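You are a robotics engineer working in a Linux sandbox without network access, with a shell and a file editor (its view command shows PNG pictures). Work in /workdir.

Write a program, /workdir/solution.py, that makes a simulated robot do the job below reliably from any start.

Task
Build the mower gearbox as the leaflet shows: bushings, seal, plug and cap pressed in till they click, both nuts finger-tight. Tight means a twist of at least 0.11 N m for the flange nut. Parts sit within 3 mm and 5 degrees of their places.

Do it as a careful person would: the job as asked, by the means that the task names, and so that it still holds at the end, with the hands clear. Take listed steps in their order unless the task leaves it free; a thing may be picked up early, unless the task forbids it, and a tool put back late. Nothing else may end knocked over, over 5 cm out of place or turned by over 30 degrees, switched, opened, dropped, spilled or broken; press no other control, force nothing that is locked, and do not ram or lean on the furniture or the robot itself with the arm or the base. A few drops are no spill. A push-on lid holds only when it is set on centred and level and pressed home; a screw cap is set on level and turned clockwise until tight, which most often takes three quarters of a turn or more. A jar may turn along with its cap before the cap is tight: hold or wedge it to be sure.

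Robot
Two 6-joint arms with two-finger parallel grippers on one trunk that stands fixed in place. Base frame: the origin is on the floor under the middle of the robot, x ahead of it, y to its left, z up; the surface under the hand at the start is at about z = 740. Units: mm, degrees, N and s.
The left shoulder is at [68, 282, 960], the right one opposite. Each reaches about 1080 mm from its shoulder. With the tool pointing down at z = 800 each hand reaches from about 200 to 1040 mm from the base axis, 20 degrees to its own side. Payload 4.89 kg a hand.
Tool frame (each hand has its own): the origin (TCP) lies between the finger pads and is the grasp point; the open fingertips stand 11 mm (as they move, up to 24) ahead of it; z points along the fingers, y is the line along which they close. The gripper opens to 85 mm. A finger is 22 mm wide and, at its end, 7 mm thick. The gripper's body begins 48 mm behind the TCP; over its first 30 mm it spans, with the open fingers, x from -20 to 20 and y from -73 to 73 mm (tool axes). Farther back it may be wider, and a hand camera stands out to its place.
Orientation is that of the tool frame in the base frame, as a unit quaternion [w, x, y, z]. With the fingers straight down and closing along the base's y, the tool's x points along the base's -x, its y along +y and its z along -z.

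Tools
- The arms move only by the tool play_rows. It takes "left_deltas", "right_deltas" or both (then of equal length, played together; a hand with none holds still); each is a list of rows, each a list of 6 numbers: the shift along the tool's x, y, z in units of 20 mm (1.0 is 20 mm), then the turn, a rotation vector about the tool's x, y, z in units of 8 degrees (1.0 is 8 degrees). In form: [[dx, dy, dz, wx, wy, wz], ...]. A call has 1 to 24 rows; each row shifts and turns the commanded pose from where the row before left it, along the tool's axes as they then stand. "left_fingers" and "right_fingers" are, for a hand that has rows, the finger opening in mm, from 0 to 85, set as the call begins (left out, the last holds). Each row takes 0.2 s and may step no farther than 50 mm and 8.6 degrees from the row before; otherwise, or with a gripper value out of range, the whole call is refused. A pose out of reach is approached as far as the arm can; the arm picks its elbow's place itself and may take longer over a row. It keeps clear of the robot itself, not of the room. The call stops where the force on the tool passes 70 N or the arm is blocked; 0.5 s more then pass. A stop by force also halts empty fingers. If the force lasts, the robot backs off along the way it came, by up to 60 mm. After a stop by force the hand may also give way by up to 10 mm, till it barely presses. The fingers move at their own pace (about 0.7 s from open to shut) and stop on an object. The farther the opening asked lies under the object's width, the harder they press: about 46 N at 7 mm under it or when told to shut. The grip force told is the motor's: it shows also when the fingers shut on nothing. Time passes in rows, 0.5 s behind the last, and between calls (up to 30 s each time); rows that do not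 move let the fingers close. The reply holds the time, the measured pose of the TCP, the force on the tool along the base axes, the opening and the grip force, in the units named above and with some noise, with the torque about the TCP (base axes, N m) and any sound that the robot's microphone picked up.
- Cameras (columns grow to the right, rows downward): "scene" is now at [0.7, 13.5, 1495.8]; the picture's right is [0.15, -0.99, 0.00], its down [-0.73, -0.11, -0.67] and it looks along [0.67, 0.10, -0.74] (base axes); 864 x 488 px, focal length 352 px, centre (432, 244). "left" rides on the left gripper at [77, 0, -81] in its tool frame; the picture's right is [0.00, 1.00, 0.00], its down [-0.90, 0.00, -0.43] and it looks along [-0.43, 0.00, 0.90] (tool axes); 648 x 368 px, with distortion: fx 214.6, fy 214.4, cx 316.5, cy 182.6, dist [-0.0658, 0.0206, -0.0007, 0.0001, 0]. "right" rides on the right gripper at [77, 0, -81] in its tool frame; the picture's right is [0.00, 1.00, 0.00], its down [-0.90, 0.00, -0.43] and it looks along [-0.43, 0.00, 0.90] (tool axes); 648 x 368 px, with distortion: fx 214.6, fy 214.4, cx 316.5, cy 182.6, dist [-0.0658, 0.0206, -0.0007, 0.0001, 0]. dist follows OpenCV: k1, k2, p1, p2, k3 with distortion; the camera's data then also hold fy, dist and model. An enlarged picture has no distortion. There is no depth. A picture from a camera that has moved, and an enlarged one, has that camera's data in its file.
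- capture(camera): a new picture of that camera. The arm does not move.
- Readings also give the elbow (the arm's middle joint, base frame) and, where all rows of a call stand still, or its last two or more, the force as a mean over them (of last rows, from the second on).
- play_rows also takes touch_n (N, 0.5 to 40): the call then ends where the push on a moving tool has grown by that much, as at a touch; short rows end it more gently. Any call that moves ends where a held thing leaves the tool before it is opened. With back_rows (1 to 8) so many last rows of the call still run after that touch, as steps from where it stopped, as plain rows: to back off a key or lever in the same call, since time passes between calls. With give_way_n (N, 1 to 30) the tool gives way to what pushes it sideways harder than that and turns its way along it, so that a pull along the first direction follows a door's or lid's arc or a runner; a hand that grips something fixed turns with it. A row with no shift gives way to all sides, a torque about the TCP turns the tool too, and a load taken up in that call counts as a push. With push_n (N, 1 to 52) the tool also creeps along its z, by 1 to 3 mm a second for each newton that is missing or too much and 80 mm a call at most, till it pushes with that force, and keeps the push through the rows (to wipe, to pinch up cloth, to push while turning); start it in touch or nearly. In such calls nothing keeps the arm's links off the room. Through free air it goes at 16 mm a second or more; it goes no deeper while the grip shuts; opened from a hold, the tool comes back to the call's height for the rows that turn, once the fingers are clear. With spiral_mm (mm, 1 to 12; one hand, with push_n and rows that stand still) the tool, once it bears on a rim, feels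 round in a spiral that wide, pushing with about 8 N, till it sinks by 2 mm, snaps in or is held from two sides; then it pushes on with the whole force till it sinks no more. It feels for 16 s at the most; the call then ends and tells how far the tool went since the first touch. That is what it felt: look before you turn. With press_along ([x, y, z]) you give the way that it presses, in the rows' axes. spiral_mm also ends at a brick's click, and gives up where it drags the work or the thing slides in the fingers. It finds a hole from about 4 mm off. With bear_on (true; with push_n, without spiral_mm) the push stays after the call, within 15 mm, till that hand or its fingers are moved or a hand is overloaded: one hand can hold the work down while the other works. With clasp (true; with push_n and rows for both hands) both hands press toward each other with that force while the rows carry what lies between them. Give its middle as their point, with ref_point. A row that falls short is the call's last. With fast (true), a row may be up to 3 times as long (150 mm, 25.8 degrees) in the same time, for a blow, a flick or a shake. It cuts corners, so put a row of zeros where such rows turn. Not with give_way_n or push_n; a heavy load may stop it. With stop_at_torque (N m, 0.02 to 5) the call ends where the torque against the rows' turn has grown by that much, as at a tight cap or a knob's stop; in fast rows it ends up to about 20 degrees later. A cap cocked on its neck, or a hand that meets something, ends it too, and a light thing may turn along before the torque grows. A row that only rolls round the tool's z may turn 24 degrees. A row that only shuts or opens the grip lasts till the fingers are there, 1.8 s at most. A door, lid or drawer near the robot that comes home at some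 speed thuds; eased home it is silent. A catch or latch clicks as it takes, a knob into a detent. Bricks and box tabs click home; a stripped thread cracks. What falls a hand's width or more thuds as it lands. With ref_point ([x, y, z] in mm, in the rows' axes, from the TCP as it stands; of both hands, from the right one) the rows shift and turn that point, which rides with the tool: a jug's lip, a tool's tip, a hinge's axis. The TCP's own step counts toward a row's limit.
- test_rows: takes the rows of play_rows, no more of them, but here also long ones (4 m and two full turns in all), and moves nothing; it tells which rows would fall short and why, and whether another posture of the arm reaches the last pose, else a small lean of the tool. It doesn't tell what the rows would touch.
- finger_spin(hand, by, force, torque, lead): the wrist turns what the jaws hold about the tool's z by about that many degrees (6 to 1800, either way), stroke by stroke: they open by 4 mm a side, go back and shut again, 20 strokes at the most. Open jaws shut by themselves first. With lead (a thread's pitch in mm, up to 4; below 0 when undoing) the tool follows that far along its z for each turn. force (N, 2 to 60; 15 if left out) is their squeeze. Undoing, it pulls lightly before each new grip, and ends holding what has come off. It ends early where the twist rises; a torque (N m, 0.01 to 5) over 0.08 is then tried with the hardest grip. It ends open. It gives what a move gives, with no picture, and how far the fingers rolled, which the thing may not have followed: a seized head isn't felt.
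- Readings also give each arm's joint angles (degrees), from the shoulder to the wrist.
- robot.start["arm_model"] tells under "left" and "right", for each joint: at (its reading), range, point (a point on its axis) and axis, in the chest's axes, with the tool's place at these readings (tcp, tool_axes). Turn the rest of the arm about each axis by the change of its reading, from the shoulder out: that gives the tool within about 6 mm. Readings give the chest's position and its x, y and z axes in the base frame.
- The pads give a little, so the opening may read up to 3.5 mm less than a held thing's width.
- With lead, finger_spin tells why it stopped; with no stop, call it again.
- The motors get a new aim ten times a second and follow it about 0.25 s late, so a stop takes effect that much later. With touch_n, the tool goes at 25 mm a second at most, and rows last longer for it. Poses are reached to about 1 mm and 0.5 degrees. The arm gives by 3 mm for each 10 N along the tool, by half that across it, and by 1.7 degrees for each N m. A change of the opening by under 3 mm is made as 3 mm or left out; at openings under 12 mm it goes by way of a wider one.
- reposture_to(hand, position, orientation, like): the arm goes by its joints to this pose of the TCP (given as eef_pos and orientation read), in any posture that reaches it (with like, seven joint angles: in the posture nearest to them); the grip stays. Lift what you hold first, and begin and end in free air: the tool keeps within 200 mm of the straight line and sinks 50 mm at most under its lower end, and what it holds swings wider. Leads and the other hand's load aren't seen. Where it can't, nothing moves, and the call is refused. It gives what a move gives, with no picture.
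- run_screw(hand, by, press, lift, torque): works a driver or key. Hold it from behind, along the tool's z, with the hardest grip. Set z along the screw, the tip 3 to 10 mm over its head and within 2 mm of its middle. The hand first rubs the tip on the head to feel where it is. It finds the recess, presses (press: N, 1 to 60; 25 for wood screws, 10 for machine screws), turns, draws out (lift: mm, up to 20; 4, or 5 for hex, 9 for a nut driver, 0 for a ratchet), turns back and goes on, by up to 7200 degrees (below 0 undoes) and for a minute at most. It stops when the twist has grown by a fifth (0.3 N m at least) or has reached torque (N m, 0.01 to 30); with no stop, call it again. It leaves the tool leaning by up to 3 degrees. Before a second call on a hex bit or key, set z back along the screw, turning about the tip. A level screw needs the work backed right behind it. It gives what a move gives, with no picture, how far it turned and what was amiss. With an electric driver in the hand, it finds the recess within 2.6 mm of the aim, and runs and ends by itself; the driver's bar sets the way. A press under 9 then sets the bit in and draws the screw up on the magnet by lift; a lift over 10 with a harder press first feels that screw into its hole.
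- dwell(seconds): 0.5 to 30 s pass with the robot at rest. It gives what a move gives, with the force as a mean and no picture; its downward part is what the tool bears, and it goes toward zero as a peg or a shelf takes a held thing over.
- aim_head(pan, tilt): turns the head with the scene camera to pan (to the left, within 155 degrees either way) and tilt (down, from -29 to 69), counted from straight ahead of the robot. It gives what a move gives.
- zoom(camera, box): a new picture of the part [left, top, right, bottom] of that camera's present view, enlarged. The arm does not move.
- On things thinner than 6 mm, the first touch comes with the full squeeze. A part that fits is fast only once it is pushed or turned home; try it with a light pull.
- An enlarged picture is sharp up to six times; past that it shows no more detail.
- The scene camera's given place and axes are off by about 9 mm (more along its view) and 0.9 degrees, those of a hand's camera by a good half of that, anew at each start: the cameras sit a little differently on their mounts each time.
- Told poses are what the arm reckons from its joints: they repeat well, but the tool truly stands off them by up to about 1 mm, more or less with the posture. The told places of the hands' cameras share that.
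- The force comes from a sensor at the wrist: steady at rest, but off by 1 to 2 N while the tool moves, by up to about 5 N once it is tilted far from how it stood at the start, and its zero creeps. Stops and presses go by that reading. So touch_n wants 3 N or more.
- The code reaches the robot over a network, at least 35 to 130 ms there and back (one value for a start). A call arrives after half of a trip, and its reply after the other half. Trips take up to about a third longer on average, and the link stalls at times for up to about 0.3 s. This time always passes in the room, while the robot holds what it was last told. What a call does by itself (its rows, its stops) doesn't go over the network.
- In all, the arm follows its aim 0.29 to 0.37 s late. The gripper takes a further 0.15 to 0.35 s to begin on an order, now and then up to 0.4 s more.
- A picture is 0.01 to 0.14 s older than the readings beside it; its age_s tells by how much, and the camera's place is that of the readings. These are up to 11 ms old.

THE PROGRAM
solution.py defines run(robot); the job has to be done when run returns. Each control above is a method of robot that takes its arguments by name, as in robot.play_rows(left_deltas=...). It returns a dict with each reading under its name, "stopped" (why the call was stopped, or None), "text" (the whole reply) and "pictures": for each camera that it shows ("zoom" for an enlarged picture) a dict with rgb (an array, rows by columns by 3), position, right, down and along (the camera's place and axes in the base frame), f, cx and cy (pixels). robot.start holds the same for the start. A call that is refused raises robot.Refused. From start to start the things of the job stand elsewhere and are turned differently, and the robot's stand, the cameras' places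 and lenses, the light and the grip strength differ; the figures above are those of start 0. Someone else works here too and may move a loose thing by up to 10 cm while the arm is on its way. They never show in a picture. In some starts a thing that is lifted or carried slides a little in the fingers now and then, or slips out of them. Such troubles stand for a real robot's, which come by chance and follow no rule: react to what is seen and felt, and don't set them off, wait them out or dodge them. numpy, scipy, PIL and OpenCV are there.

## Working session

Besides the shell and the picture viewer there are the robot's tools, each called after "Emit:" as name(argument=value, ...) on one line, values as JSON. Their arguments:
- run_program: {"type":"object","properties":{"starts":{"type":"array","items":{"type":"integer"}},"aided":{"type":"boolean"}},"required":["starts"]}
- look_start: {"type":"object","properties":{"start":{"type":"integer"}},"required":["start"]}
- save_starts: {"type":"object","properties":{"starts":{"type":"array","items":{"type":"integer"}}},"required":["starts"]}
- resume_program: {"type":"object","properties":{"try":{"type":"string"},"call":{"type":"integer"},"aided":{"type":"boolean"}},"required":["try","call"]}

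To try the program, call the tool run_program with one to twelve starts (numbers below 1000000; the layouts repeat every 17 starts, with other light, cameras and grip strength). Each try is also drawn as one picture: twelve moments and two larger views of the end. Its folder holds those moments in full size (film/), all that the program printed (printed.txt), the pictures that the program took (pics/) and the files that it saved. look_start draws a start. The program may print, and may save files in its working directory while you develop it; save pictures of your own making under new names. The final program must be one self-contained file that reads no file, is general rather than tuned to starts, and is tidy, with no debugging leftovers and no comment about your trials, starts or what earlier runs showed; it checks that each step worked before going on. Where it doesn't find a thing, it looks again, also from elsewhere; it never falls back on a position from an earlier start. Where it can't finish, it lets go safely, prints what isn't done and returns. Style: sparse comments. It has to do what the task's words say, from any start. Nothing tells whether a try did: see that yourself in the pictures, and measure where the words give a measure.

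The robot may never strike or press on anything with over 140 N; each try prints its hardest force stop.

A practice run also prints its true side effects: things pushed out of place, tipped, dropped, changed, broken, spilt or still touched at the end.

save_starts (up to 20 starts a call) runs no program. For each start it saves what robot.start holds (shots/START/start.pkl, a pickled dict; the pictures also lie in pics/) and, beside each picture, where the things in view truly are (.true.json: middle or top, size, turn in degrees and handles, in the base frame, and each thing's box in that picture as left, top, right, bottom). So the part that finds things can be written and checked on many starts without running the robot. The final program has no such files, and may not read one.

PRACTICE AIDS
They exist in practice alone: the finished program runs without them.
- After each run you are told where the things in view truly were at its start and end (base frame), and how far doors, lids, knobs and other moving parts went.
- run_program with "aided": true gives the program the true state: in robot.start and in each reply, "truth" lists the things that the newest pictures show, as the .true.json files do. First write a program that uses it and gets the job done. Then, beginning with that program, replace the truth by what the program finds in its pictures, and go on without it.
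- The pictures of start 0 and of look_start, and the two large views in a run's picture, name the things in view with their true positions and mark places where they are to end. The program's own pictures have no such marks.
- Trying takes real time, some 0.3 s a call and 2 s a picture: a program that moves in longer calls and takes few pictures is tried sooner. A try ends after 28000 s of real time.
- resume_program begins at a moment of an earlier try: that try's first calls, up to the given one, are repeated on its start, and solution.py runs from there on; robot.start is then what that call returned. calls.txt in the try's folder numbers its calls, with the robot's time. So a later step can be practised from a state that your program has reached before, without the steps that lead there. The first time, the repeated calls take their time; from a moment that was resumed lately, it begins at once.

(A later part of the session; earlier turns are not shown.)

```bash
cd /workdir/dev; cat build.py; cat src/10_geometry.py src/20_shapes.py
```

```text
import sys,glob
def source(*tails):
    s=''.join(open(f).read() for f in sorted(glob.glob('/workdir/dev/src/*.py')))
    return s+''.join(('\n'+t+'\n') if '=' in t else open('/workdir/dev/'+t+'.py').read() for t in tails)
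if __name__=='__main__':
    s=source(*sys.argv[1:]); compile(s,'solution.py','exec')
    open('/workdir/solution.py','w').write(s); print(len(s.splitlines()),'lines')
"""Builds the mower gearbox in the order of its leaflet.

Every part has an edge model that is found and fitted in the pictures of the hand cameras.
Poses are 4 x 4 matrices in mm; a part's origin is the middle of its foot, its z points up.
"""
from collections import namedtuple
from contextlib import suppress
from copy import copy
from itertools import combinations, product

import cv2
import numpy as np
from numpy.linalg import inv, norm
from scipy.optimize import least_squares
from scipy.spatial.transform import Rotation


class Trouble(Exception):
    """A step did not work out."""


# ---------------------------------------------------------------- poses

def move(x=0.0, y=0.0, z=0.0):
    T = np.eye(4)
    T[:3, 3] = x, y, z
    return T


def turn(x=0.0, y=0.0, z=0.0):
    T = np.eye(4)
    T[:3, :3] = Rotation.from_rotvec([x, y, z], degrees=True).as_matrix()
    return T


def above(T, height):
    return move(z=height) @ T


def screw(v):
    return move(*v[:3]) @ turn(*v[3:])


def gap(A, B):
    """Shift and turn that lead from A to B, in the axes of A."""
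    D = inv(A) @ B
    return np.r_[D[:3, 3], Rotation.from_matrix(D[:3, :3]).as_rotvec(degrees=True)]


def apply(T, points):
    return np.asarray(points, float) @ T[:3, :3].T + T[:3, 3]


def wrap(angle, period=360.0):
    return (angle + period / 2) % period - period / 2


def heading(T):
    q = Rotation.from_matrix(T[:3, :3]).as_quat()
    return wrap(2 * np.degrees(np.arctan2(q[2], q[3])))


def bearing(v):
    return np.degrees(np.arctan2(v[1], v[0]))


def lean(T):
    return np.degrees(np.arccos(np.clip(T[2, 2], -1, 1)))


def level(T, z):
    """The pose set upright at this height."""
    return move(*T[:2, 3], z) @ turn(z=heading(T))


DOWN = turn(y=180)


def tool(point, yaw, pitch=0.0):
    """Fingers down; at yaw 0 the camera is on the robot's side and a negative pitch points away from it."""
    return move(*point) @ turn(z=yaw) @ DOWN @ turn(y=pitch)


# ---------------------------------------------------------------- shapes

def ring(r, z, x=0.0, y=0.0):
    a = np.linspace(0, 2 * np.pi, int(np.clip(5 * r, 20, 72)), endpoint=False)
    return np.c_[x + r * np.cos(a), y + r * np.sin(a), 0 * a + z, -np.sin(a), np.cos(a), 0 * a]


def line(a, b, pitch=2.0):
    a, d = np.array(a, float), np.subtract(b, a)
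    n = max(1, round(norm(d) / pitch))
    return np.c_[a + np.outer(np.arange(n) + 0.5, d / n), np.tile(d / norm(d), (n, 1))]


def outline(plan, z, pitch=1.3):
    return np.vstack([line([*a, z], [*b, z], pitch) for a, b in zip(plan, np.roll(plan, -1, 0))])


def hexagon(flats):
    a = np.radians(np.arange(0, 360, 60))
    return np.c_[np.cos(a), np.sin(a)] * flats / np.sqrt(3)


def teeth(count, z):
    """Gear outline of module 2 with a tooth on the x axis."""
    flank = [(count - 2.6, 1.18 + count / 38), (count, 1.42), (count + 1.65, 0.6)]
    tooth = np.array([(r, -w) for r, w in flank] + flank[::-1])
    return outline(np.vstack([tooth @ turn(z=-k * 360 / count)[:2, :2] for k in range(count)]), z, 2.5)


def crests(count, z0, z1):
    """The edges along the tips of a gear's teeth."""
    tips = [apply(turn(z=k * 360 / count), (count + 1.65, y, 0))[:2] for k in range(count) for y in (-0.6, 0.6)]
    return np.vstack([line((*p, z0), (*p, z1), count / 10) for p in tips])


def rod(r, z0, z1, bore=0.0, x=0.0, y=0.0):
    return x, y, r, z0, z1, bore


def box(x0, x1, y0, y1, z0, z1):
    return min(x0, x1), min(y0, y1), z0, max(x0, x1), max(y0, y1), z1


def corners(b):
    return np.stack(np.meshgrid(*np.reshape(b, (2, 3)).T), -1).reshape(-1, 3)


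class Shape:
    """Level edges, upright ribs, rods that show their sides, and fill and boxes that only hide and hinder.

    The edges under it, and those of its boxes, count only where all are asked for.
    """

    def __init__(self, name, edges, rods=(), fill=(), boxes=(), period=0.0, ribs=(), under=()):
        self.name, self.period, self.ribs = name, period, ribs
        self.edges = np.vstack([np.zeros((0, 6)), *edges])
        self.rods = np.reshape(rods, (-1, 6)).astype(float)
        self.tubes = np.reshape([*rods, *fill], (-1, 6)).astype(float)
        self.boxes = np.reshape(boxes, (-1, 6)).astype(float)
        skin = [ring(r, z, x, y) for x, y, r, z0, z1, _ in self.tubes for z in np.linspace(z0, z1, 2 + int(z1 - z0) // 8)]
        for x0, y0, z0, x1, y1, z1 in self.boxes:
            plan = [(x0, y0), (x1, y0), (x1, y1), (x0, y1)]
            skin += [outline(plan, z, 3.0) for z in np.linspace(z0, z1, 2 + int(z1 - z0) // 8)[1:-1]]
            under = [*under, outline(plan, z0, 3.0), outline(plan, z1, 3.0), *(line((*p, z0), (*p, z1), 4.0) for p in plan)]
        self.all_edges = np.vstack([self.edges, *under])
        self.skin = np.vstack([self.all_edges, *skin])[:, :3]
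        self.height = self.skin[:, 2].max()
        self.radius = norm(self.skin[:, :2], axis=1).max()
        self.size = max(self.height / 2, self.radius)

    def lines(self, eye, every):
        """The edges that may show from there."""
        ribs = [] if every else list(self.ribs)
        for x, y, r, z0, z1, _ in self.rods:
            d = eye[:2] - (x, y)
            if norm(d) > 1.5 * r and z1 - z0 > 3:
                angles = np.arctan2(d[1], d[0]) + np.array([1, -1]) * np.arccos(r / norm(d))
                ribs += [(x + r * np.cos(a), y + r * np.sin(a), z0 + 0.5, z1 - 0.5, 1.2) for a in angles]
        sides = [line((x, y, z0), (x, y, z1), pitch * norm(eye - (x, y, z1)) / norm(eye[:2] - (x, y)))
                 for x, y, z0, z1, pitch in ribs]
        return np.vstack([self.all_edges if every else self.edges, *sides])

    def body(self):
        """Points that lie close together all over a round part."""
        rings = [ring(r, z) for _, _, r, z0, z1, _ in self.tubes for z in np.linspace(z0, z1, 2 + int(z1 - z0))]
        return np.vstack([self.all_edges, *rings])[:, :3]

    def tops(self):
        """Points on the upper faces of the boxes."""
        return np.vstack([np.zeros((0, 3))] + [np.mgrid[x0 + 2:x1:5, y0 + 2:y1:5, z:z + 1].reshape(3, -1).T
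                                               for x0, y0, _, x1, y1, z in self.boxes])

    def solids(self):
        """The corner points of each convex piece."""
        tubes = [np.vstack([ring(r, z0, x, y), ring(r, z1, x, y)])[:, :3] for x, y, r, z0, z1, _ in self.tubes]
        return tubes + [corners(b) for b in self.boxes]

    def hides(self, points, eye, margin):
        """Whether the solids, grown by the margin, lie between the points and the eye."""
        p, d = points[:, None], (eye - points)[:, None] + 1e-9
        near, far = (self.boxes[:, :3] - margin - p) / d, (self.boxes[:, 3:] + margin - p) / d
        depth = np.minimum(np.maximum(near, far).min(2), 1) - np.maximum(np.minimum(near, far).max(2), 0)
        off, flat = p[..., :2] - self.tubes[:, :2], (d[..., :2] ** 2).sum(2)
        middle = -(off * d[..., :2]).sum(2) / flat

        def half(r):
            return np.sqrt(np.maximum(middle ** 2 - ((off ** 2).sum(2) - np.maximum(r, 0) ** 2) / flat, 0))

        outer, inner = half(self.tubes[:, 2] + margin), half(self.tubes[:, 5] - margin * (self.tubes[:, 5] > 0))
        low, high = ((self.tubes[:, k] + s * margin - p[..., 2]) / d[..., 2] for k, s in ((3, -1), (4, 1)))
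        a = np.maximum(np.maximum(np.minimum(low, high), middle - outer), 0)
        b = np.minimum(np.minimum(np.maximum(low, high), middle + outer), 1)
        through = b - a - np.maximum(np.minimum(b, middle + inner) - np.maximum(a, middle - inner), 0)
        return (np.hstack([depth, through]) * norm(d, axis=2) > 0.2).any(1)


BORES = (-45.0, -7.0, 31.0)
STUDS = ((-78.0, 28.0), (78.0, -28.0))
DOWEL_HOLES = ((78.0, 28.0), (-78.0, -28.0))


def ear(x, y, z):
    s = np.sign(x)
    return [line((s * 87.5, y - 5, z), (s * 87.5, y + 5, z), 1.3),
            *(line((x - 5, y + k, z), (x + 5, y + k, z), 1.3) for k in (-10, 10))]


def case_shape():
    edges, boxes = [ring(8.9, 12, x) for x in BORES], [box(-63.85, 63.85, -32.85, 32.85, 0, 12)]
    for s in (1, -1):
        edges += [line((-60, s * 38, 24), (60, s * 38, 24), 3), line((s * 69, -14, 24), (s * 69, 14, 24)),
                  line((-58, s * 32.85, 24), (58, s * 32.85, 24), 3), line((s * 63.85, -28, 24), (s * 63.85, 28, 24))]
        boxes += [box(-69, 69, s * 32.85, s * 38, 0, 24), box(s * 63.85, s * 69, -38, 38, 0, 24)]
    for x, y in STUDS + DOWEL_HOLES:
        edges += [*ear(x, y, 24), ring(3, 71, x, y) if x * y < 0 else ring(6.05, 24, x, y)]
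        boxes.append(box(x - 9.5, x + 9.5, y - 10, y + 10, 0, 24))
    return Shape("case", edges, [rod(3.75, 26, 54, 0, *p) for p in STUDS],
                 [rod(4, 54, 70, 0, *p) for p in STUDS], boxes, 360)


def cover_shape():
    edges = [ring(r, z, x) for x in BORES for r, z in ((11.5, 45), (5.8, 45))]
    boxes = [box(-69, 69, -38, 38, 0, 33)]
    for s in (1, -1):
        edges += [line((-60, s * 38, 33), (60, s * 38, 33), 3), line((s * 69, -14, 33), (s * 69, 14, 33))]
    for x, y in STUDS + DOWEL_HOLES:
        top = 33 if x * y < 0 else 22
        edges += ear(x, y, top) + [ring(4.45, 33, x, y)] * (top == 33)
        boxes.append(box(x - 9.5, x + 9.5, y - 10, y + 10, 0, top))
    return Shape("cover", edges, [rod(12.4, 33, 44.1, 5.3, x) for x in BORES], (), boxes, 360)


CASE, COVER = case_shape(), cover_shape()
RACK_HOLES = ((25, 0), (25, 60), (25, -58), (-28, 60), (-28, 5))
RACK = Shape("rack", [outline([(50, 90), (-50, 90), (-50, -90), (50, -90)], 18, 4), *(ring(5.9, 18, *p) for p in RACK_HOLES)],
             boxes=[box(-50, 50, -90, 90, 0, 18)], period=360)
BUSHING = Shape("bushing", [ring(10.8, 11.5), ring(11, 7.7), ring(6.25, 11.7), ring(5.25, 10.6)],
                [rod(11, 7.7, 11.3, 5.25), rod(7.6, 1, 7.7, 5.25)], under=[ring(7.6, 0.9), ring(5.4, 0), ring(7.6, 7.7)])
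INPUT = Shape("input shaft",
              [teeth(12, 23.2), ring(7.5, 46.2), ring(5, 65.5), outline(hexagon(7.95), 80.3), ring(3, 90.4), ring(2.1, 91.3)],
              [rod(7.5, 23.2, 46.2), rod(5, 46.8, 65.5), rod(3, 81.5, 90.4), rod(5, 1.2, 12.5)],
              [rod(12, 13, 23.2), rod(4.1, 65.5, 80.3)], period=60, ribs=[(*p, 67, 78.5, 0.4) for p in hexagon(8)],
              under=[teeth(12, 13), crests(12, 13, 23), ring(3.8, 0), ring(5, 1.2)])
IDLER = Shape("idler shaft", [ring(3.8, 55), ring(4.95, 53.75), ring(4.95, 1.25)], [rod(4.95, 1.25, 53.75)],
              under=[ring(3.8, 0)])
CLUSTER = Shape("cluster gear", [teeth(26, 10), teeth(12, 32), ring(5.9, 32)],
                fill=[rod(26, 0, 10, 5.3), rod(12.5, 10, 32, 5.9)], period=180,
                under=[teeth(26, 0), crests(26, 0, 10), ring(5.9, 0)])
OUTPUT = Shape("output gear", [teeth(26, 34.9), ring(9.4, 46), ring(8.6, 46.8), ring(4.96, 86.2), ring(3.6, 87.7)],
               [rod(9.4, 34.9, 46), rod(4.96, 46.8, 86.2), rod(5, 1.2, 12.5)],
               [rod(26, 25, 34.9), rod(9.4, 12.5, 25)], period=360 / 26,
               under=[teeth(26, 25), crests(26, 25, 35), ring(9.4, 13), ring(3.8, 0), ring(5, 1.2)])
DOWEL = Shape("dowel pin", [ring(3.7, 21.2), ring(5, 19.8), ring(5, 1.3)], [rod(5, 1.3, 19.8)], under=[ring(3.7, 0)])
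NUT = Shape("flange nut", [outline(hexagon(13.7), 11.9), ring(4.5, 12), ring(8.8, 1.6), ring(8.8, 0.3)],
            fill=[rod(6.9, 1.8, 12, 4.4), rod(8.75, 0, 1.8, 4.4)], period=60,
            under=[ring(4.5, 0), *(line((*p, 2.2), (*p, 11.4), 1) for p in hexagon(13.9))])
PLUG = Shape("vent plug", [ring(6.5, 17.8), ring(8, 16.3), ring(8, 8)], [rod(8, 8, 16.3), rod(5.1, 1, 8)],
             under=[ring(4.1, 0), ring(5.1, 1)])
SEAL = Shape("oil seal", [ring(11.4, 8), ring(12.1, 7.1), ring(12.1, 0.6), ring(6.3, 8), ring(5.3, 7)],
             [rod(12.1, 0.6, 7.1, 5.3)], under=[ring(11.4, 0), ring(6.3, 0)])
PULLEY = Shape("pulley", [ring(23.9, 15), ring(23.9, 1), outline(hexagon(10.6), 15), outline(hexagon(8.5), 13.8)],
               fill=[rod(23.9, 13.5, 15, 6), rod(23.9, 0, 1.5, 4.3), rod(16, 1.5, 13.5, 4.9)], period=60,
               under=[ring(23.9, 13.5), ring(23.9, 0)])
CAP = Shape("push cap", [ring(7, 12.3), ring(9, 10.3), ring(9, 0.3)], [rod(9, 0.3, 10.3, 3.1)], [rod(7, 10.3, 12.3)],
            under=[ring(4.2, 0), ring(3.1, 1.1)])

# Count; a ring on a top face (radius, height); that face's tint (red, yellow, lightness).
KIT = {
    BUSHING: (3, 8.6, 11.7, (0.38, 0.62, -0.3)),
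    INPUT: (1, 8.8, 23.2, (0.03, 0.03, -0.2)),
    IDLER: (1, 2, 55, (0.04, 0.0, -0.85)),
    CLUSTER: (1, 19, 10, (0.2, 0.75, -0.1)),
    OUTPUT: (1, 17, 34.9, (0.02, 0.0, -0.45)),
    DOWEL: (2, 2, 21.2, (0.08, 0.07, 0.05)),
    NUT: (2, 5.6, 12, (0.22, 0.68, -0.1)),
    PLUG: (1, 4, 17.8, (0.02, 0.05, 0.35)),
    SEAL: (1, 8.8, 8, (0.74, 0.22, -0.5)),
    PULLEY: (1, 16, 15, (0.02, 0.0, -0.7)),
    CAP: (1, 4.5, 12.3, (-0.38, -0.45, -0.4)),
}
# The leans at which a part can come to rest, and the parts that are alike at both ends.
RESTS = {
    BUSHING: (67, 180), INPUT: (99,), IDLER: (90,), CLUSTER: (123, 180), OUTPUT: (47, 113), DOWEL: (90,),
    NUT: (101, 180), PLUG: (68, 90, 180), SEAL: (90,), PULLEY: (90,), CAP: (90, 180),
}
REVERSIBLE = (IDLER, DOWEL, SEAL, PULLEY)


def resting(shape, tilt):
    """The pose at this lean with the middle over the origin, on a flat or on two teeth."""
    spin = {NUT: 30, INPUT: 15, CLUSTER: 180 / 26, OUTPUT: 180 / 26}.get(shape, 0)
    T = turn(y=tilt) @ turn(z=spin) @ move(z=-shape.height / 2)
    return above(T, -apply(T, shape.skin)[:, 2].min())


def fingertip(opening):
    """How far the fingertips stand ahead of the TCP."""
    return np.interp(opening, [0, 12, 20, 30, 40, 55, 70, 85], [23.4, 24, 24, 23.4, 22.6, 20.2, 16.2, 11])


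def gripper_boxes(opening):
    y, tip = opening / 2, fingertip(opening)
    boxes = [box(-21, 21, -75, 75, -100, -48), box(-56, 40, -40, 40, -240, -80), box(40, 101, -17, 17, -125, -80)]
    for s in (1, -1):
        boxes += [box(-11, 11, s * y, s * (y + 7.5), tip - 38, tip),
                  box(-11, 11, s * y, s * (y + 14), tip - 42, tip - 6),
                  box(-20, 20, s * min(y + 5, 24), s * (y + 33), -48, tip - 39),
                  box(-20, 20, s * min(y + 5, 14), s * min(y + 44, 75), -48, min(tip - 52, -34))]
    return np.array(boxes)


def clearance(T, opening, cloud):
    """The least distance between the gripper at this pose and a cloud of points, 30 mm at the most."""
    points = apply(inv(T), cloud)
    points = points[(np.abs(points[:, :2]) < 130).all(1) & (points[:, 2] < 54)][:, None]
    boxes = gripper_boxes(opening)
    out = np.maximum(boxes[:, :3] - points, points - boxes[:, 3:])
    return float((norm(np.maximum(out, 0), axis=2) + np.minimum(out.max(2), 0)).min(initial=30.0))


class Thing:
    def __init__(self, shape, T):
        self.shape, self.T, self.examined = shape, T, False

    @property
    def place(self):
        return self.T[:3, 3]

    @property
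    def middle(self):
        return apply(self.T, [0, 0, self.shape.height / 2])

    @property
    def fallen(self):
        return lean(self.T) > 20

    def skin(self):
        return apply(self.T, self.shape.skin)

    def hides(self, points, eye, margin):
        back = inv(self.T)
        return self.shape.hides(apply(back, points), apply(back, eye), margin)

    def edges(self, eye, others=(), every=False):
        """Points and directions of the edges that the eye sees."""
        local = self.shape.lines(apply(inv(self.T), eye), every or self.fallen)
        points, along = apply(self.T, local[:, :3]), local[:, 3:] @ self.T[:3, :3].T
        seen = ~self.hides(points, eye, -0.15)
        for other in others:
            if other is not self and seen.any():
                seen[seen] = ~other.hides(points[seen], eye, 0.6)
        return points[seen], along[seen]
```

```bash
cd /workdir/dev; cat src/30_vision.py
```

```text
# ---------------------------------------------------------------- vision

BENCH = 740.0
CAMERA_SLACK = (4, 4, 8, 0.6, 0.6, 0.6)


def edge_field(image, faint):
    """Edge direction as a doubled angle; its length nears 1 on edges that are stronger than faint."""
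    gx, gy = (cv2.Sobel(image, cv2.CV_32F, k, 1 - k, scale=1 / 8) for k in (1, 0))
    xx, yy, xy = (cv2.transform(a * b, np.ones((1, 3))) for a, b in ((gx, gx), (gy, gy), (gx, gy)))
    return cv2.divide(cv2.merge([xx - yy, 2 * xy]), cv2.merge([xx + yy + faint ** 2] * 2))


def doubled(normals):
    return np.stack([normals[..., 0] ** 2 - normals[..., 1] ** 2, 2 * normals[..., 0] * normals[..., 1]], -1)


def sample(image, uv):
    grid = np.float32(uv).reshape(-1, uv.shape[-2], 2)
    out = cv2.remap(image, grid, None, cv2.INTER_LINEAR, borderMode=cv2.BORDER_REPLICATE)
    return out.reshape(*uv.shape[:-1], -1)


def told_pose(picture):
    T = move(*picture["position"])
    T[:3, :3] = Rotation.from_matrix(np.c_[picture["right"], picture["down"], picture["along"]]).as_matrix()
    return T


class Camera:
    """What has been learnt about a camera: its pose in its told pose, and the tints of grey and of the bench."""

    def __init__(self):
        self.reset()

    def reset(self):
        self.fix, self.grey, self.wood, self.bench = np.eye(4), np.zeros(2), np.zeros(2), BENCH


class View:
    """An enlarged picture; blockers are the things that rode in front of the camera."""

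    def __init__(self, picture, camera, blockers=()):
        self.rgb, self.told, self.camera, self.blockers = picture["rgb"], told_pose(picture), camera, list(blockers)
        self.K = np.array([[picture["f"], 0, picture["cx"]], [0, picture["f"], picture["cy"]], [0, 0, 1]])
        self.image = cv2.GaussianBlur(np.log(np.float32(self.rgb) + 12), (0, 0), 0.9)
        self.field, self.heeded = edge_field(self.image, 0.02), np.ones(self.rgb.shape[:2], "u1")
        self.light = np.median(self.image[::8, ::8, 1])

    @property
    def T(self):
        return self.told @ self.camera.fix

    @property
    def eye(self):
        return self.T[:3, 3]

    def project(self, points):
        q = apply(inv(self.T), points) @ self.K.T
        return q[..., :2] / np.maximum(q[..., 2:], 1.0)

    def shows(self, uv):
        return ((uv > 3) & (uv < np.array(self.rgb.shape[1::-1]) - 4)).all(-1)

    def uncovered(self, things=()):
        """A mask of the picture without the blockers and these things."""
        mask = np.ones(self.rgb.shape[:2], "u1")
        for thing in [*self.blockers, *things]:
            for solid in thing.shape.solids():
                q = apply(inv(self.T) @ thing.T, solid) @ self.K.T
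                if q[:, 2].min() > 5:
                    cv2.fillConvexPoly(mask, cv2.convexHull(np.int32(q[:, :2] / q[:, 2:])), 0)
        return cv2.erode(mask, np.ones((5, 5)))

    def trace(self, thing, others=(), every=False):
        """The visible edge points, their pixels and their normals in the picture."""
        points, along = thing.edges(self.eye, [*self.blockers, *others], every)
        uv = self.project(points)
        t = self.project(points + 0.1 * along) - uv
        normals = np.c_[t[:, 1], -t[:, 0]] / (norm(t, axis=1)[:, None] + 1e-9)
        keep = self.shows(uv)
        return points[keep], uv[keep], normals[keep]

    def sees(self, thing, others, share):
        """Whether more than this share of the thing's edges can show."""
        return len(self.trace(thing, others)[0]) > max(share * len(thing.edges(self.eye)[0]), 12)

    def support(self, thing, others=()):
        """From 0 where the picture has nothing to do with the thing to 1 where it shows all its edges."""
        _, uv, normals = self.trace(thing, others)
        if len(uv) < 12:
            return 0.0
        heeded = sample(self.heeded, uv)
        return float((sample(self.field, uv) * doubled(normals) * heeded).sum() / max(heeded.sum(), 0.7 * len(uv)))

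    def without(self, things, wholly):
        """The same view, heedless of the edges of these things; some of them are left out wholly."""
        view = copy(self)
        view.heeded = self.uncovered(wholly)
        for thing in (thing for thing in things if thing not in wholly):
            for point, uv, normal in zip(*self.trace(thing, things, True)):
                scale = self.K[0, 0] / norm(point - self.eye)
                ends = np.int32(uv + 0.5 + np.outer((2, -2), normal[::-1] * (scale, -scale)))
                cv2.line(view.heeded, *ends.tolist(), 0, int(2.5 * scale + 2))
        return view

    def seek(self, uv, normals, span):
        """Distance along each normal to the likeliest edge, and that edge's strength."""
        t = np.arange(-span - 1, span + 1.01, 0.5)
        spots, beside = uv[:, None] + t[:, None] * normals[:, None], normals[:, None, ::-1] * (1, -1)
        profile = sum(sample(self.image, spots + k * beside) for k in (-1.5, 0, 1.5)) / 3
        slope, t = norm(profile[:, 2:] - profile[:, :-2], axis=2), t[2:-2]
        a, b, c = slope[:, :-2], slope[:, 1:-1], slope[:, 2:]
        merit = ((b >= a) & (b >= c)) * np.minimum(b, 0.06) * np.exp(-(t / span) ** 2)
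        k = np.arange(len(uv)), merit.argmax(1)
        shift = t[k[1]] + 0.25 * (a[k] - c[k]) / np.minimum(a[k] - 2 * b[k] + c[k], -1e-6)
        return shift, b[k] * (merit[k] > 0)

    def tint(self, points):
        """Redness, yellowness and lightness at these points, counted from the castings' grey."""
        r, g, b = np.moveaxis(sample(self.image, self.project(points)), -1, 0)
        return np.stack([r - g - self.camera.grey[0], g - b - self.camera.grey[1], g - self.light], -1)


def fit(thing, views, slack, spans=(1.0, 0.6, 0.4, 0.3), others=(), frame=np.eye(4), with_camera=False):
    """Moves the thing onto its edges and returns its support.

    slack: how far it may be off (mm and degrees) in the frame, which is given in its own axes;
    spans: the search distances in mm. With with_camera the camera's correction is fitted too.
    """
    start, fix = thing.T @ frame, views[0].camera.fix
    weight = 1 / np.r_[slack, CAMERA_SLACK if with_camera else []]
    for span in spans:
        rows, shifts, trust, scales = [], [], [], []
        for view in views:
            points, uv, normals = view.trace(thing, others)
            if len(uv) < 8:
                continue
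            T = view.T
            q = apply(inv(T), points)
            scale = view.K[0, 0] / q[:, 2]
            reach = max(span * np.median(scale), 2.0)
            shift, strength = view.seek(uv, normals, reach)
            pull = np.c_[normals, -(normals * q[:, :2]).sum(1) / q[:, 2]] * scale[:, None] @ T[:3, :3].T
            rows.append(np.hstack([
                sign * np.c_[pull @ F[:3, :3], np.radians(np.cross(points - F[:3, 3], pull)) @ F[:3, :3]]
                for sign, F in [(1, thing.T @ frame), (-1, T)][:1 + with_camera]]))
            shifts.append(shift)
            trust.append(np.minimum(strength / 0.04, 1) ** 2 * (strength > 0.008))
            scales.append(np.full(len(uv), max(reach / 4, 0.5)))
        if not rows:
            return 0.0
        A, b, trust, scales = np.vstack(rows), *map(np.concatenate, (shifts, trust, scales))
        drift = np.r_[gap(start, thing.T @ frame), gap(np.eye(4), fix) if with_camera else []]
        step = np.zeros(len(weight))
        for ease in (3, 1.5, 1, 1):
            w = 0.3 * trust / (1 + ((b - A @ step) / (ease * scales)) ** 2)
            step = np.linalg.solve(A.T * w @ A + np.diag(weight ** 2), A.T * w @ b - weight ** 2 * drift)
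        thing.T = thing.T @ frame @ screw(step[:6]) @ inv(frame)
        if with_camera:
            fix[:] = fix @ screw(step[6:])
    return float(np.mean([view.support(thing, others) for view in views]))


def fit_best(thing, view, groups, slack, spans, others=(), frame=np.eye(4)):
    """Fits the thing from the likeliest pose of each group and keeps the best fit; returns its support."""
    tries = [max((Thing(thing.shape, T) for T in poses), key=lambda t: view.support(t, others)) for poses in groups]
    supports = [fit(t, [view], slack, spans, others, frame) for t in tries]
    thing.T = tries[int(np.argmax(supports))].T
    return max(supports)


def phases(thing):
    """Groups of poses that turn a toothed or six-sided thing about its axis."""
    period = thing.shape.period % 360
    angles = np.arange(-period / 2, period / 2, 40 / thing.shape.radius) if period else [0]
    return [[thing.T @ turn(z=a) for a in part] for part in np.array_split(angles, 4 if period else 1)]


class TopView:
    """The edges of some views, laid on level planes of a patch of the bench; res is in mm a pixel."""

    def __init__(self, views, low, high, res, bench):
        self.low, self.res, self.bench = np.array(low, float), res, bench
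        self.size = tuple(int(n) for n in np.subtract(high, low) / res)
        self.sheets, self.spectra = [self.flatten(view) for view in views], {}
        self.grid = tuple(cv2.getOptimalDFTSize(n + int(40 / res)) for n in self.size[::-1])

    def flatten(self, view):
        h, w = view.rgb.shape[:2]
        eye, T = view.eye, view.T
        rays = np.array([[0, 0, 1], [w, 0, 1], [0, h, 1], [w, h, 1]]) @ (T[:3, :3] @ inv(view.K)).T
        spread = eye[:2] + rays[:, :2] * (eye[2] - self.bench) / np.maximum(-rays[:, 2:], 0.3)
        low = np.maximum(spread.min(0), self.low - 80)
        size = np.maximum((np.minimum(spread.max(0), self.low + np.array(self.size) * self.res + 80) - low) / self.res, 8)
        size = int(size[0]), int(size[1])
        H = view.K @ inv(T)[:3] @ np.array([[self.res, 0, low[0]], [0, self.res, low[1]], [0, 0, self.bench], [0, 0, 1]])
        shrink = self.res * view.K[0, 0] / (eye[2] - self.bench)
        image = cv2.GaussianBlur(view.image, (0, 0), 0.5 * shrink) if shrink > 1.3 else view.image
        image = cv2.warpPerspective(image, H, size, flags=cv2.INTER_LINEAR | cv2.WARP_INVERSE_MAP,
                                    borderMode=cv2.BORDER_REPLICATE)
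        valid, heeded = (cv2.warpPerspective(mask, H, size, flags=cv2.INTER_NEAREST | cv2.WARP_INVERSE_MAP)
                         for mask in (view.uncovered(), view.heeded))
        valid = np.float32(cv2.erode(valid, np.ones((5, 5))))
        field = edge_field(image, 0.035)
        field -= cv2.blur(field, (13, 13)) * 0.7
        return np.dstack([field * (valid * heeded)[..., None], valid]), low, eye

    def spectrum(self, z):
        """The spectrum of the edges at this height over the bench."""
        if z not in self.spectra:
            total = 0
            for sheet, low, eye in self.sheets:
                k = (eye[2] - self.bench) / (eye[2] - self.bench - z)
                M = np.c_[k * np.eye(2), (eye[:2] + k * (self.low - eye[:2]) - low) / self.res]
                total = total + cv2.warpAffine(sheet, M, self.size, flags=cv2.INTER_LINEAR | cv2.WARP_INVERSE_MAP)
            field = np.zeros((*self.grid, 2), "f4")
            field[:self.size[1], :self.size[0]] = total[..., :2] / np.maximum(total[..., 2:], 1)
            self.spectra[z] = cv2.dft(field)
        return self.spectra[z]

    def heat(self, points, along):
        """How well these edges, given about a point of the bench, match at each place."""
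        flat = norm(along[:, :2], axis=1) > 0.7
        points, along = points[flat], along[flat, :2] / norm(along[flat, :2], axis=1)[:, None]
        total, left = np.zeros((*self.grid, 2), "f4"), np.ones(len(points), bool)
        while left.any():
            layer = left & (points[:, 2] > points[left, 2].max() - 3 * self.res)
            left &= ~layer
            if layer.sum() < 0.08 * len(points):
                continue
            xy, votes = points[layer, :2] / self.res, -doubled(along[layer])
            kernel, cell, part = np.zeros_like(total), np.int32(np.floor(xy)), xy % 1
            for i, j in np.ndindex(2, 2):
                share = np.abs(1 - i - part[:, 0]) * np.abs(1 - j - part[:, 1])
                np.add.at(kernel, (cell[:, 1] + j, cell[:, 0] + i), votes * share[:, None])
            spectrum = self.spectrum(round(points[layer, 2].mean() / self.res) * self.res)
            total += cv2.mulSpectrums(spectrum, cv2.dft(kernel), 0, conjB=True)
        return cv2.idft(total, flags=cv2.DFT_SCALE)[:self.size[1], :self.size[0], 0] / max(len(points), 1)

    def find(self, shape, stances, count=1, eye=(0, 0, 2000)):
        """The best matches as (score, thing); a stance is a pose about a point of the bench."""
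        self.spectra.clear()
        best, which = np.full(self.size[::-1], -1, "f4"), np.zeros(self.size[::-1], int)
        for k, stance in enumerate(stances):
            heat = self.heat(*Thing(shape, stance).edges(np.array(eye, float)))
            which[heat > best] = k
            best = np.maximum(best, heat)
        found = []
        for _ in range(count):
            j, i = np.unravel_index(best.argmax(), best.shape)
            spot = move(*(self.low + self.res * np.array([i, j])), self.bench)
            found.append((float(best[j, i]), Thing(shape, spot @ stances[which[j, i]])))
            cv2.circle(best, (int(i), int(j)), int(min(shape.radius + 4, 40) / self.res), -1, -1)
        return found


STANDING = (2, 2, 0.2, 0.005, 0.005, 3)
LYING = (2, 2, 0.3, 0.005, 0.005, 8)
LEANING = (3, 3, 4, 8, 8, 8)
ROUGH = (3, 3, 6, 0.3, 0.3, 3)


def spot(thing, view, reach, others=(), slack=STANDING, swing=180):
    """Finds a thing that stands up to reach mm and swing degrees off where it was thought to be."""
    shape, place = thing.shape, thing.place
    res, half = np.clip(shape.radius / 50, 0.3, 1.4), shape.radius + reach
    swing = min(swing, shape.period / 2, 15 if shape is CLUSTER else 180)
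    step = np.degrees(2.2 * res / shape.radius)
    stances = [move(*-place) @ thing.T @ turn(z=a) for a in np.arange(-swing, swing + 0.01, step)]
    top = TopView([view], place[:2] - half, place[:2] + half, res, place[2])
    thing.T = top.find(shape, stances, 1, view.eye - place)[0][1].T
    spans = res * np.array([2.5, 2, 1.2, 0.8, 0.6])
    fit(thing, [view], slack, spans[:3], others)
    return fit_best(thing, view, phases(thing), slack, spans, others)


def stances(shape, z=0.0, tilt=0, res=1.0):
    """Poses about a point of the bench that differ by a little more than the pixels tell apart."""
    if tilt % 180:
        period, count = 180 if shape in REVERSIBLE else 360, max(24, int(3 * shape.size / res))
    else:
        period = {INPUT: 30, CLUSTER: 360 / 26}.get(shape, shape.period)
        count = 90 if period == 360 else 4 if period else 1
    T = resting(shape, tilt) if tilt else np.eye(4)
    return [move(z=z) @ turn(z=a) @ T for a in np.linspace(0, period, count, endpoint=False)]


def fit_level(thing, views, slack, spans, others=()):
    """Fits a thing however it lies; the slack is along and about the base's axes."""
    return fit(thing, views, slack, spans, others, inv(thing.T) @ move(*thing.middle))


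def make_out_lie(shape, views, place, heights, tilts=None):
    """How a part stands, lies or leans near a place, as (support, thing)."""
    res, half = np.clip(shape.size / 25, 0.5, 1.2), shape.size + 18
    spans, found = res * np.array([5, 4, 3, 2, 1.2, 0.8]), []
    for view, z in product(views, heights):
        top = TopView([view], place[:2] - half, place[:2] + half, res, view.camera.bench + z)
        for tilt in tilts or (0, *RESTS[shape]):
            for group in np.array_split(stances(shape, 0, tilt, res), 6 if tilt % 180 else 1):
                thing = top.find(shape, group, 1, view.eye - (*place[:2], top.bench))[0][1]
                slack = LEANING if tilts else LYING
                fit_level(thing, [view], LYING, spans[2:4])
                found.append((fit_level(thing, views, slack, spans[1:]) - 0.05 * bool(z) - 0.05 * bool(tilts), thing))
    for _, thing in sorted(found, key=lambda hit: -hit[0])[:4]:
        free = Thing(shape, thing.T)
        found.append((fit_level(free, views, LEANING, spans) - 0.08, free))
    return max(found, key=lambda hit: hit[0])


def fit_ends(thing, view, slack=STANDING):
    """Decides which way round a bare casting or the rack stands."""
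    return fit_best(thing, view, [[thing.T], [thing.T @ turn(z=180)]], slack, (2, 1.5, 1, 0.8))


def spot_casting(thing, view, reach, others):
    """Finds a level casting; it is fitted from several poses, since many of its edges run side by side."""
    before, slack = thing.T, (2, 2, 0.4, 0.005, 0.005, 3)
    spot(thing, view, reach, others, slack, 8)
    shifts = [(0, 0, 0), (4, 0, 0), (-4, 0, 0), *product([0], (-3.5, 3.5), (-2.5, 0, 2.5))]
    groups = [[before]] + [[thing.T @ move(x, y) @ turn(z=a)] for x, y, a in shifts]
    return fit_best(thing, view, groups, slack, (2.5, 2, 1.5, 1, 0.7), others)


def spot_leaning(thing, view, others):
    """Finds a casting that may rest on something, as (support, pose)."""
    found, rests = [], [*product((-20, -10, 0, 10, 20), (-14, -7, 0, 7, 14), [0]), *product([0], [0], range(10, 60, 10))]
    for end, (x, y, z) in product((0, 180), rests):
        T = thing.T @ turn(z=end) @ move(z=24) @ turn(x, y) @ move(z=-24)
        seen = Thing(thing.shape, above(T, thing.place[2] + z - apply(T, thing.shape.skin)[:, 2].min()))
        found.append((spot(seen, view, 22, others, LEANING, 8), seen.T))
    return max(found, key=lambda hit: hit[0])


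def range_find(shape, T, view):
    """Finds a casting in the view of an uncorrected camera, as (support, pose)."""
    tries = [Thing(shape, above(T, z)) for z in range(-24, 25, 8)]
    return max(((spot(t, view, 25, slack=ROUGH, swing=5), t.T) for t in tries), key=lambda hit: hit[0])


def calibrate(thing, views):
    """Corrects the camera's place on its hand from views of the case or cover; returns the support."""
    fix, marks = views[0].camera.fix, [(x, y, 28) for x in (-60, 60) for y in (-30, 30)]
    ways = [(T, [range_find(thing.shape, T, view) for view in views]) for T in (thing.T, thing.T @ turn(z=180))]
    start, hits = max(ways, key=lambda way: sum(support for support, _ in way[1]))
    seen = [view.project(apply(T, marks)) for view, (_, T) in zip(views, hits)]

    def misfit(x):
        fix[:], thing.T = screw(x[:6]), start @ move(*x[6:9]) @ turn(z=x[9])
        pixels = [view.project(apply(thing.T, marks)) for view in views]
        return np.r_[np.ravel(np.subtract(pixels, seen)), x[:6] / CAMERA_SLACK]

    misfit(least_squares(misfit, np.zeros(10), loss="soft_l1").x)
    support = fit(thing, views, (3, 3, 3, 0.005, 0.005, 2), (1.5, 1.2, 1, 0.8, 0.6), with_camera=True)
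    face = apply(thing.T, [(x, y, 12 if thing.shape is CASE else 33) for x in range(-50, 51, 10) for y in (-17, 17)])
    camera = views[0].camera
    camera.grey = camera.grey + np.median(np.vstack([view.tint(face) for view in views]), axis=0)[:2]
    camera.bench = thing.place[2]
    return support


def off_colour(thing, views):
    """How much the thing's top differs from the colour of its kind; under 1 is usual, and it may glare."""
    _, r, z, tint = KIT[thing.shape]
    points = apply(thing.T, ring(r, z - 2 * thing.fallen)[:, :3])
    seen = [np.median(view.tint(points), axis=0) for view in views]
    glare = [np.mean(sample(view.rgb, view.project(points)).max(1) > 250) for view in views]
    return np.mean(norm(np.subtract(seen, tint) / (0.2, 0.25, 0.7), axis=1) / np.add(1, glare))


def bare(views, points, things=()):
    """Which points of the bench show bare wood in at least one view, and which are seen past the things."""
    wood, seen = np.zeros(points.shape[:-1], bool), np.zeros(points.shape[:-1], bool)
    for view in views:
        uv = view.project(points)
        inside = view.shows(uv) & (sample(view.uncovered(things), uv)[..., 0] > 0)
        tint, (a, b) = view.tint(points), view.camera.wood
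        along, across = tint @ (a, b, 0) / (a * a + b * b), tint @ (b, -a, 0) / np.hypot(a, b)
        wood |= inside & (along > 0.55) & (along < 1.9) & (np.abs(across) < 0.065) & (np.abs(tint[..., 2]) < 0.85)
        seen |= inside
    return wood, seen
```

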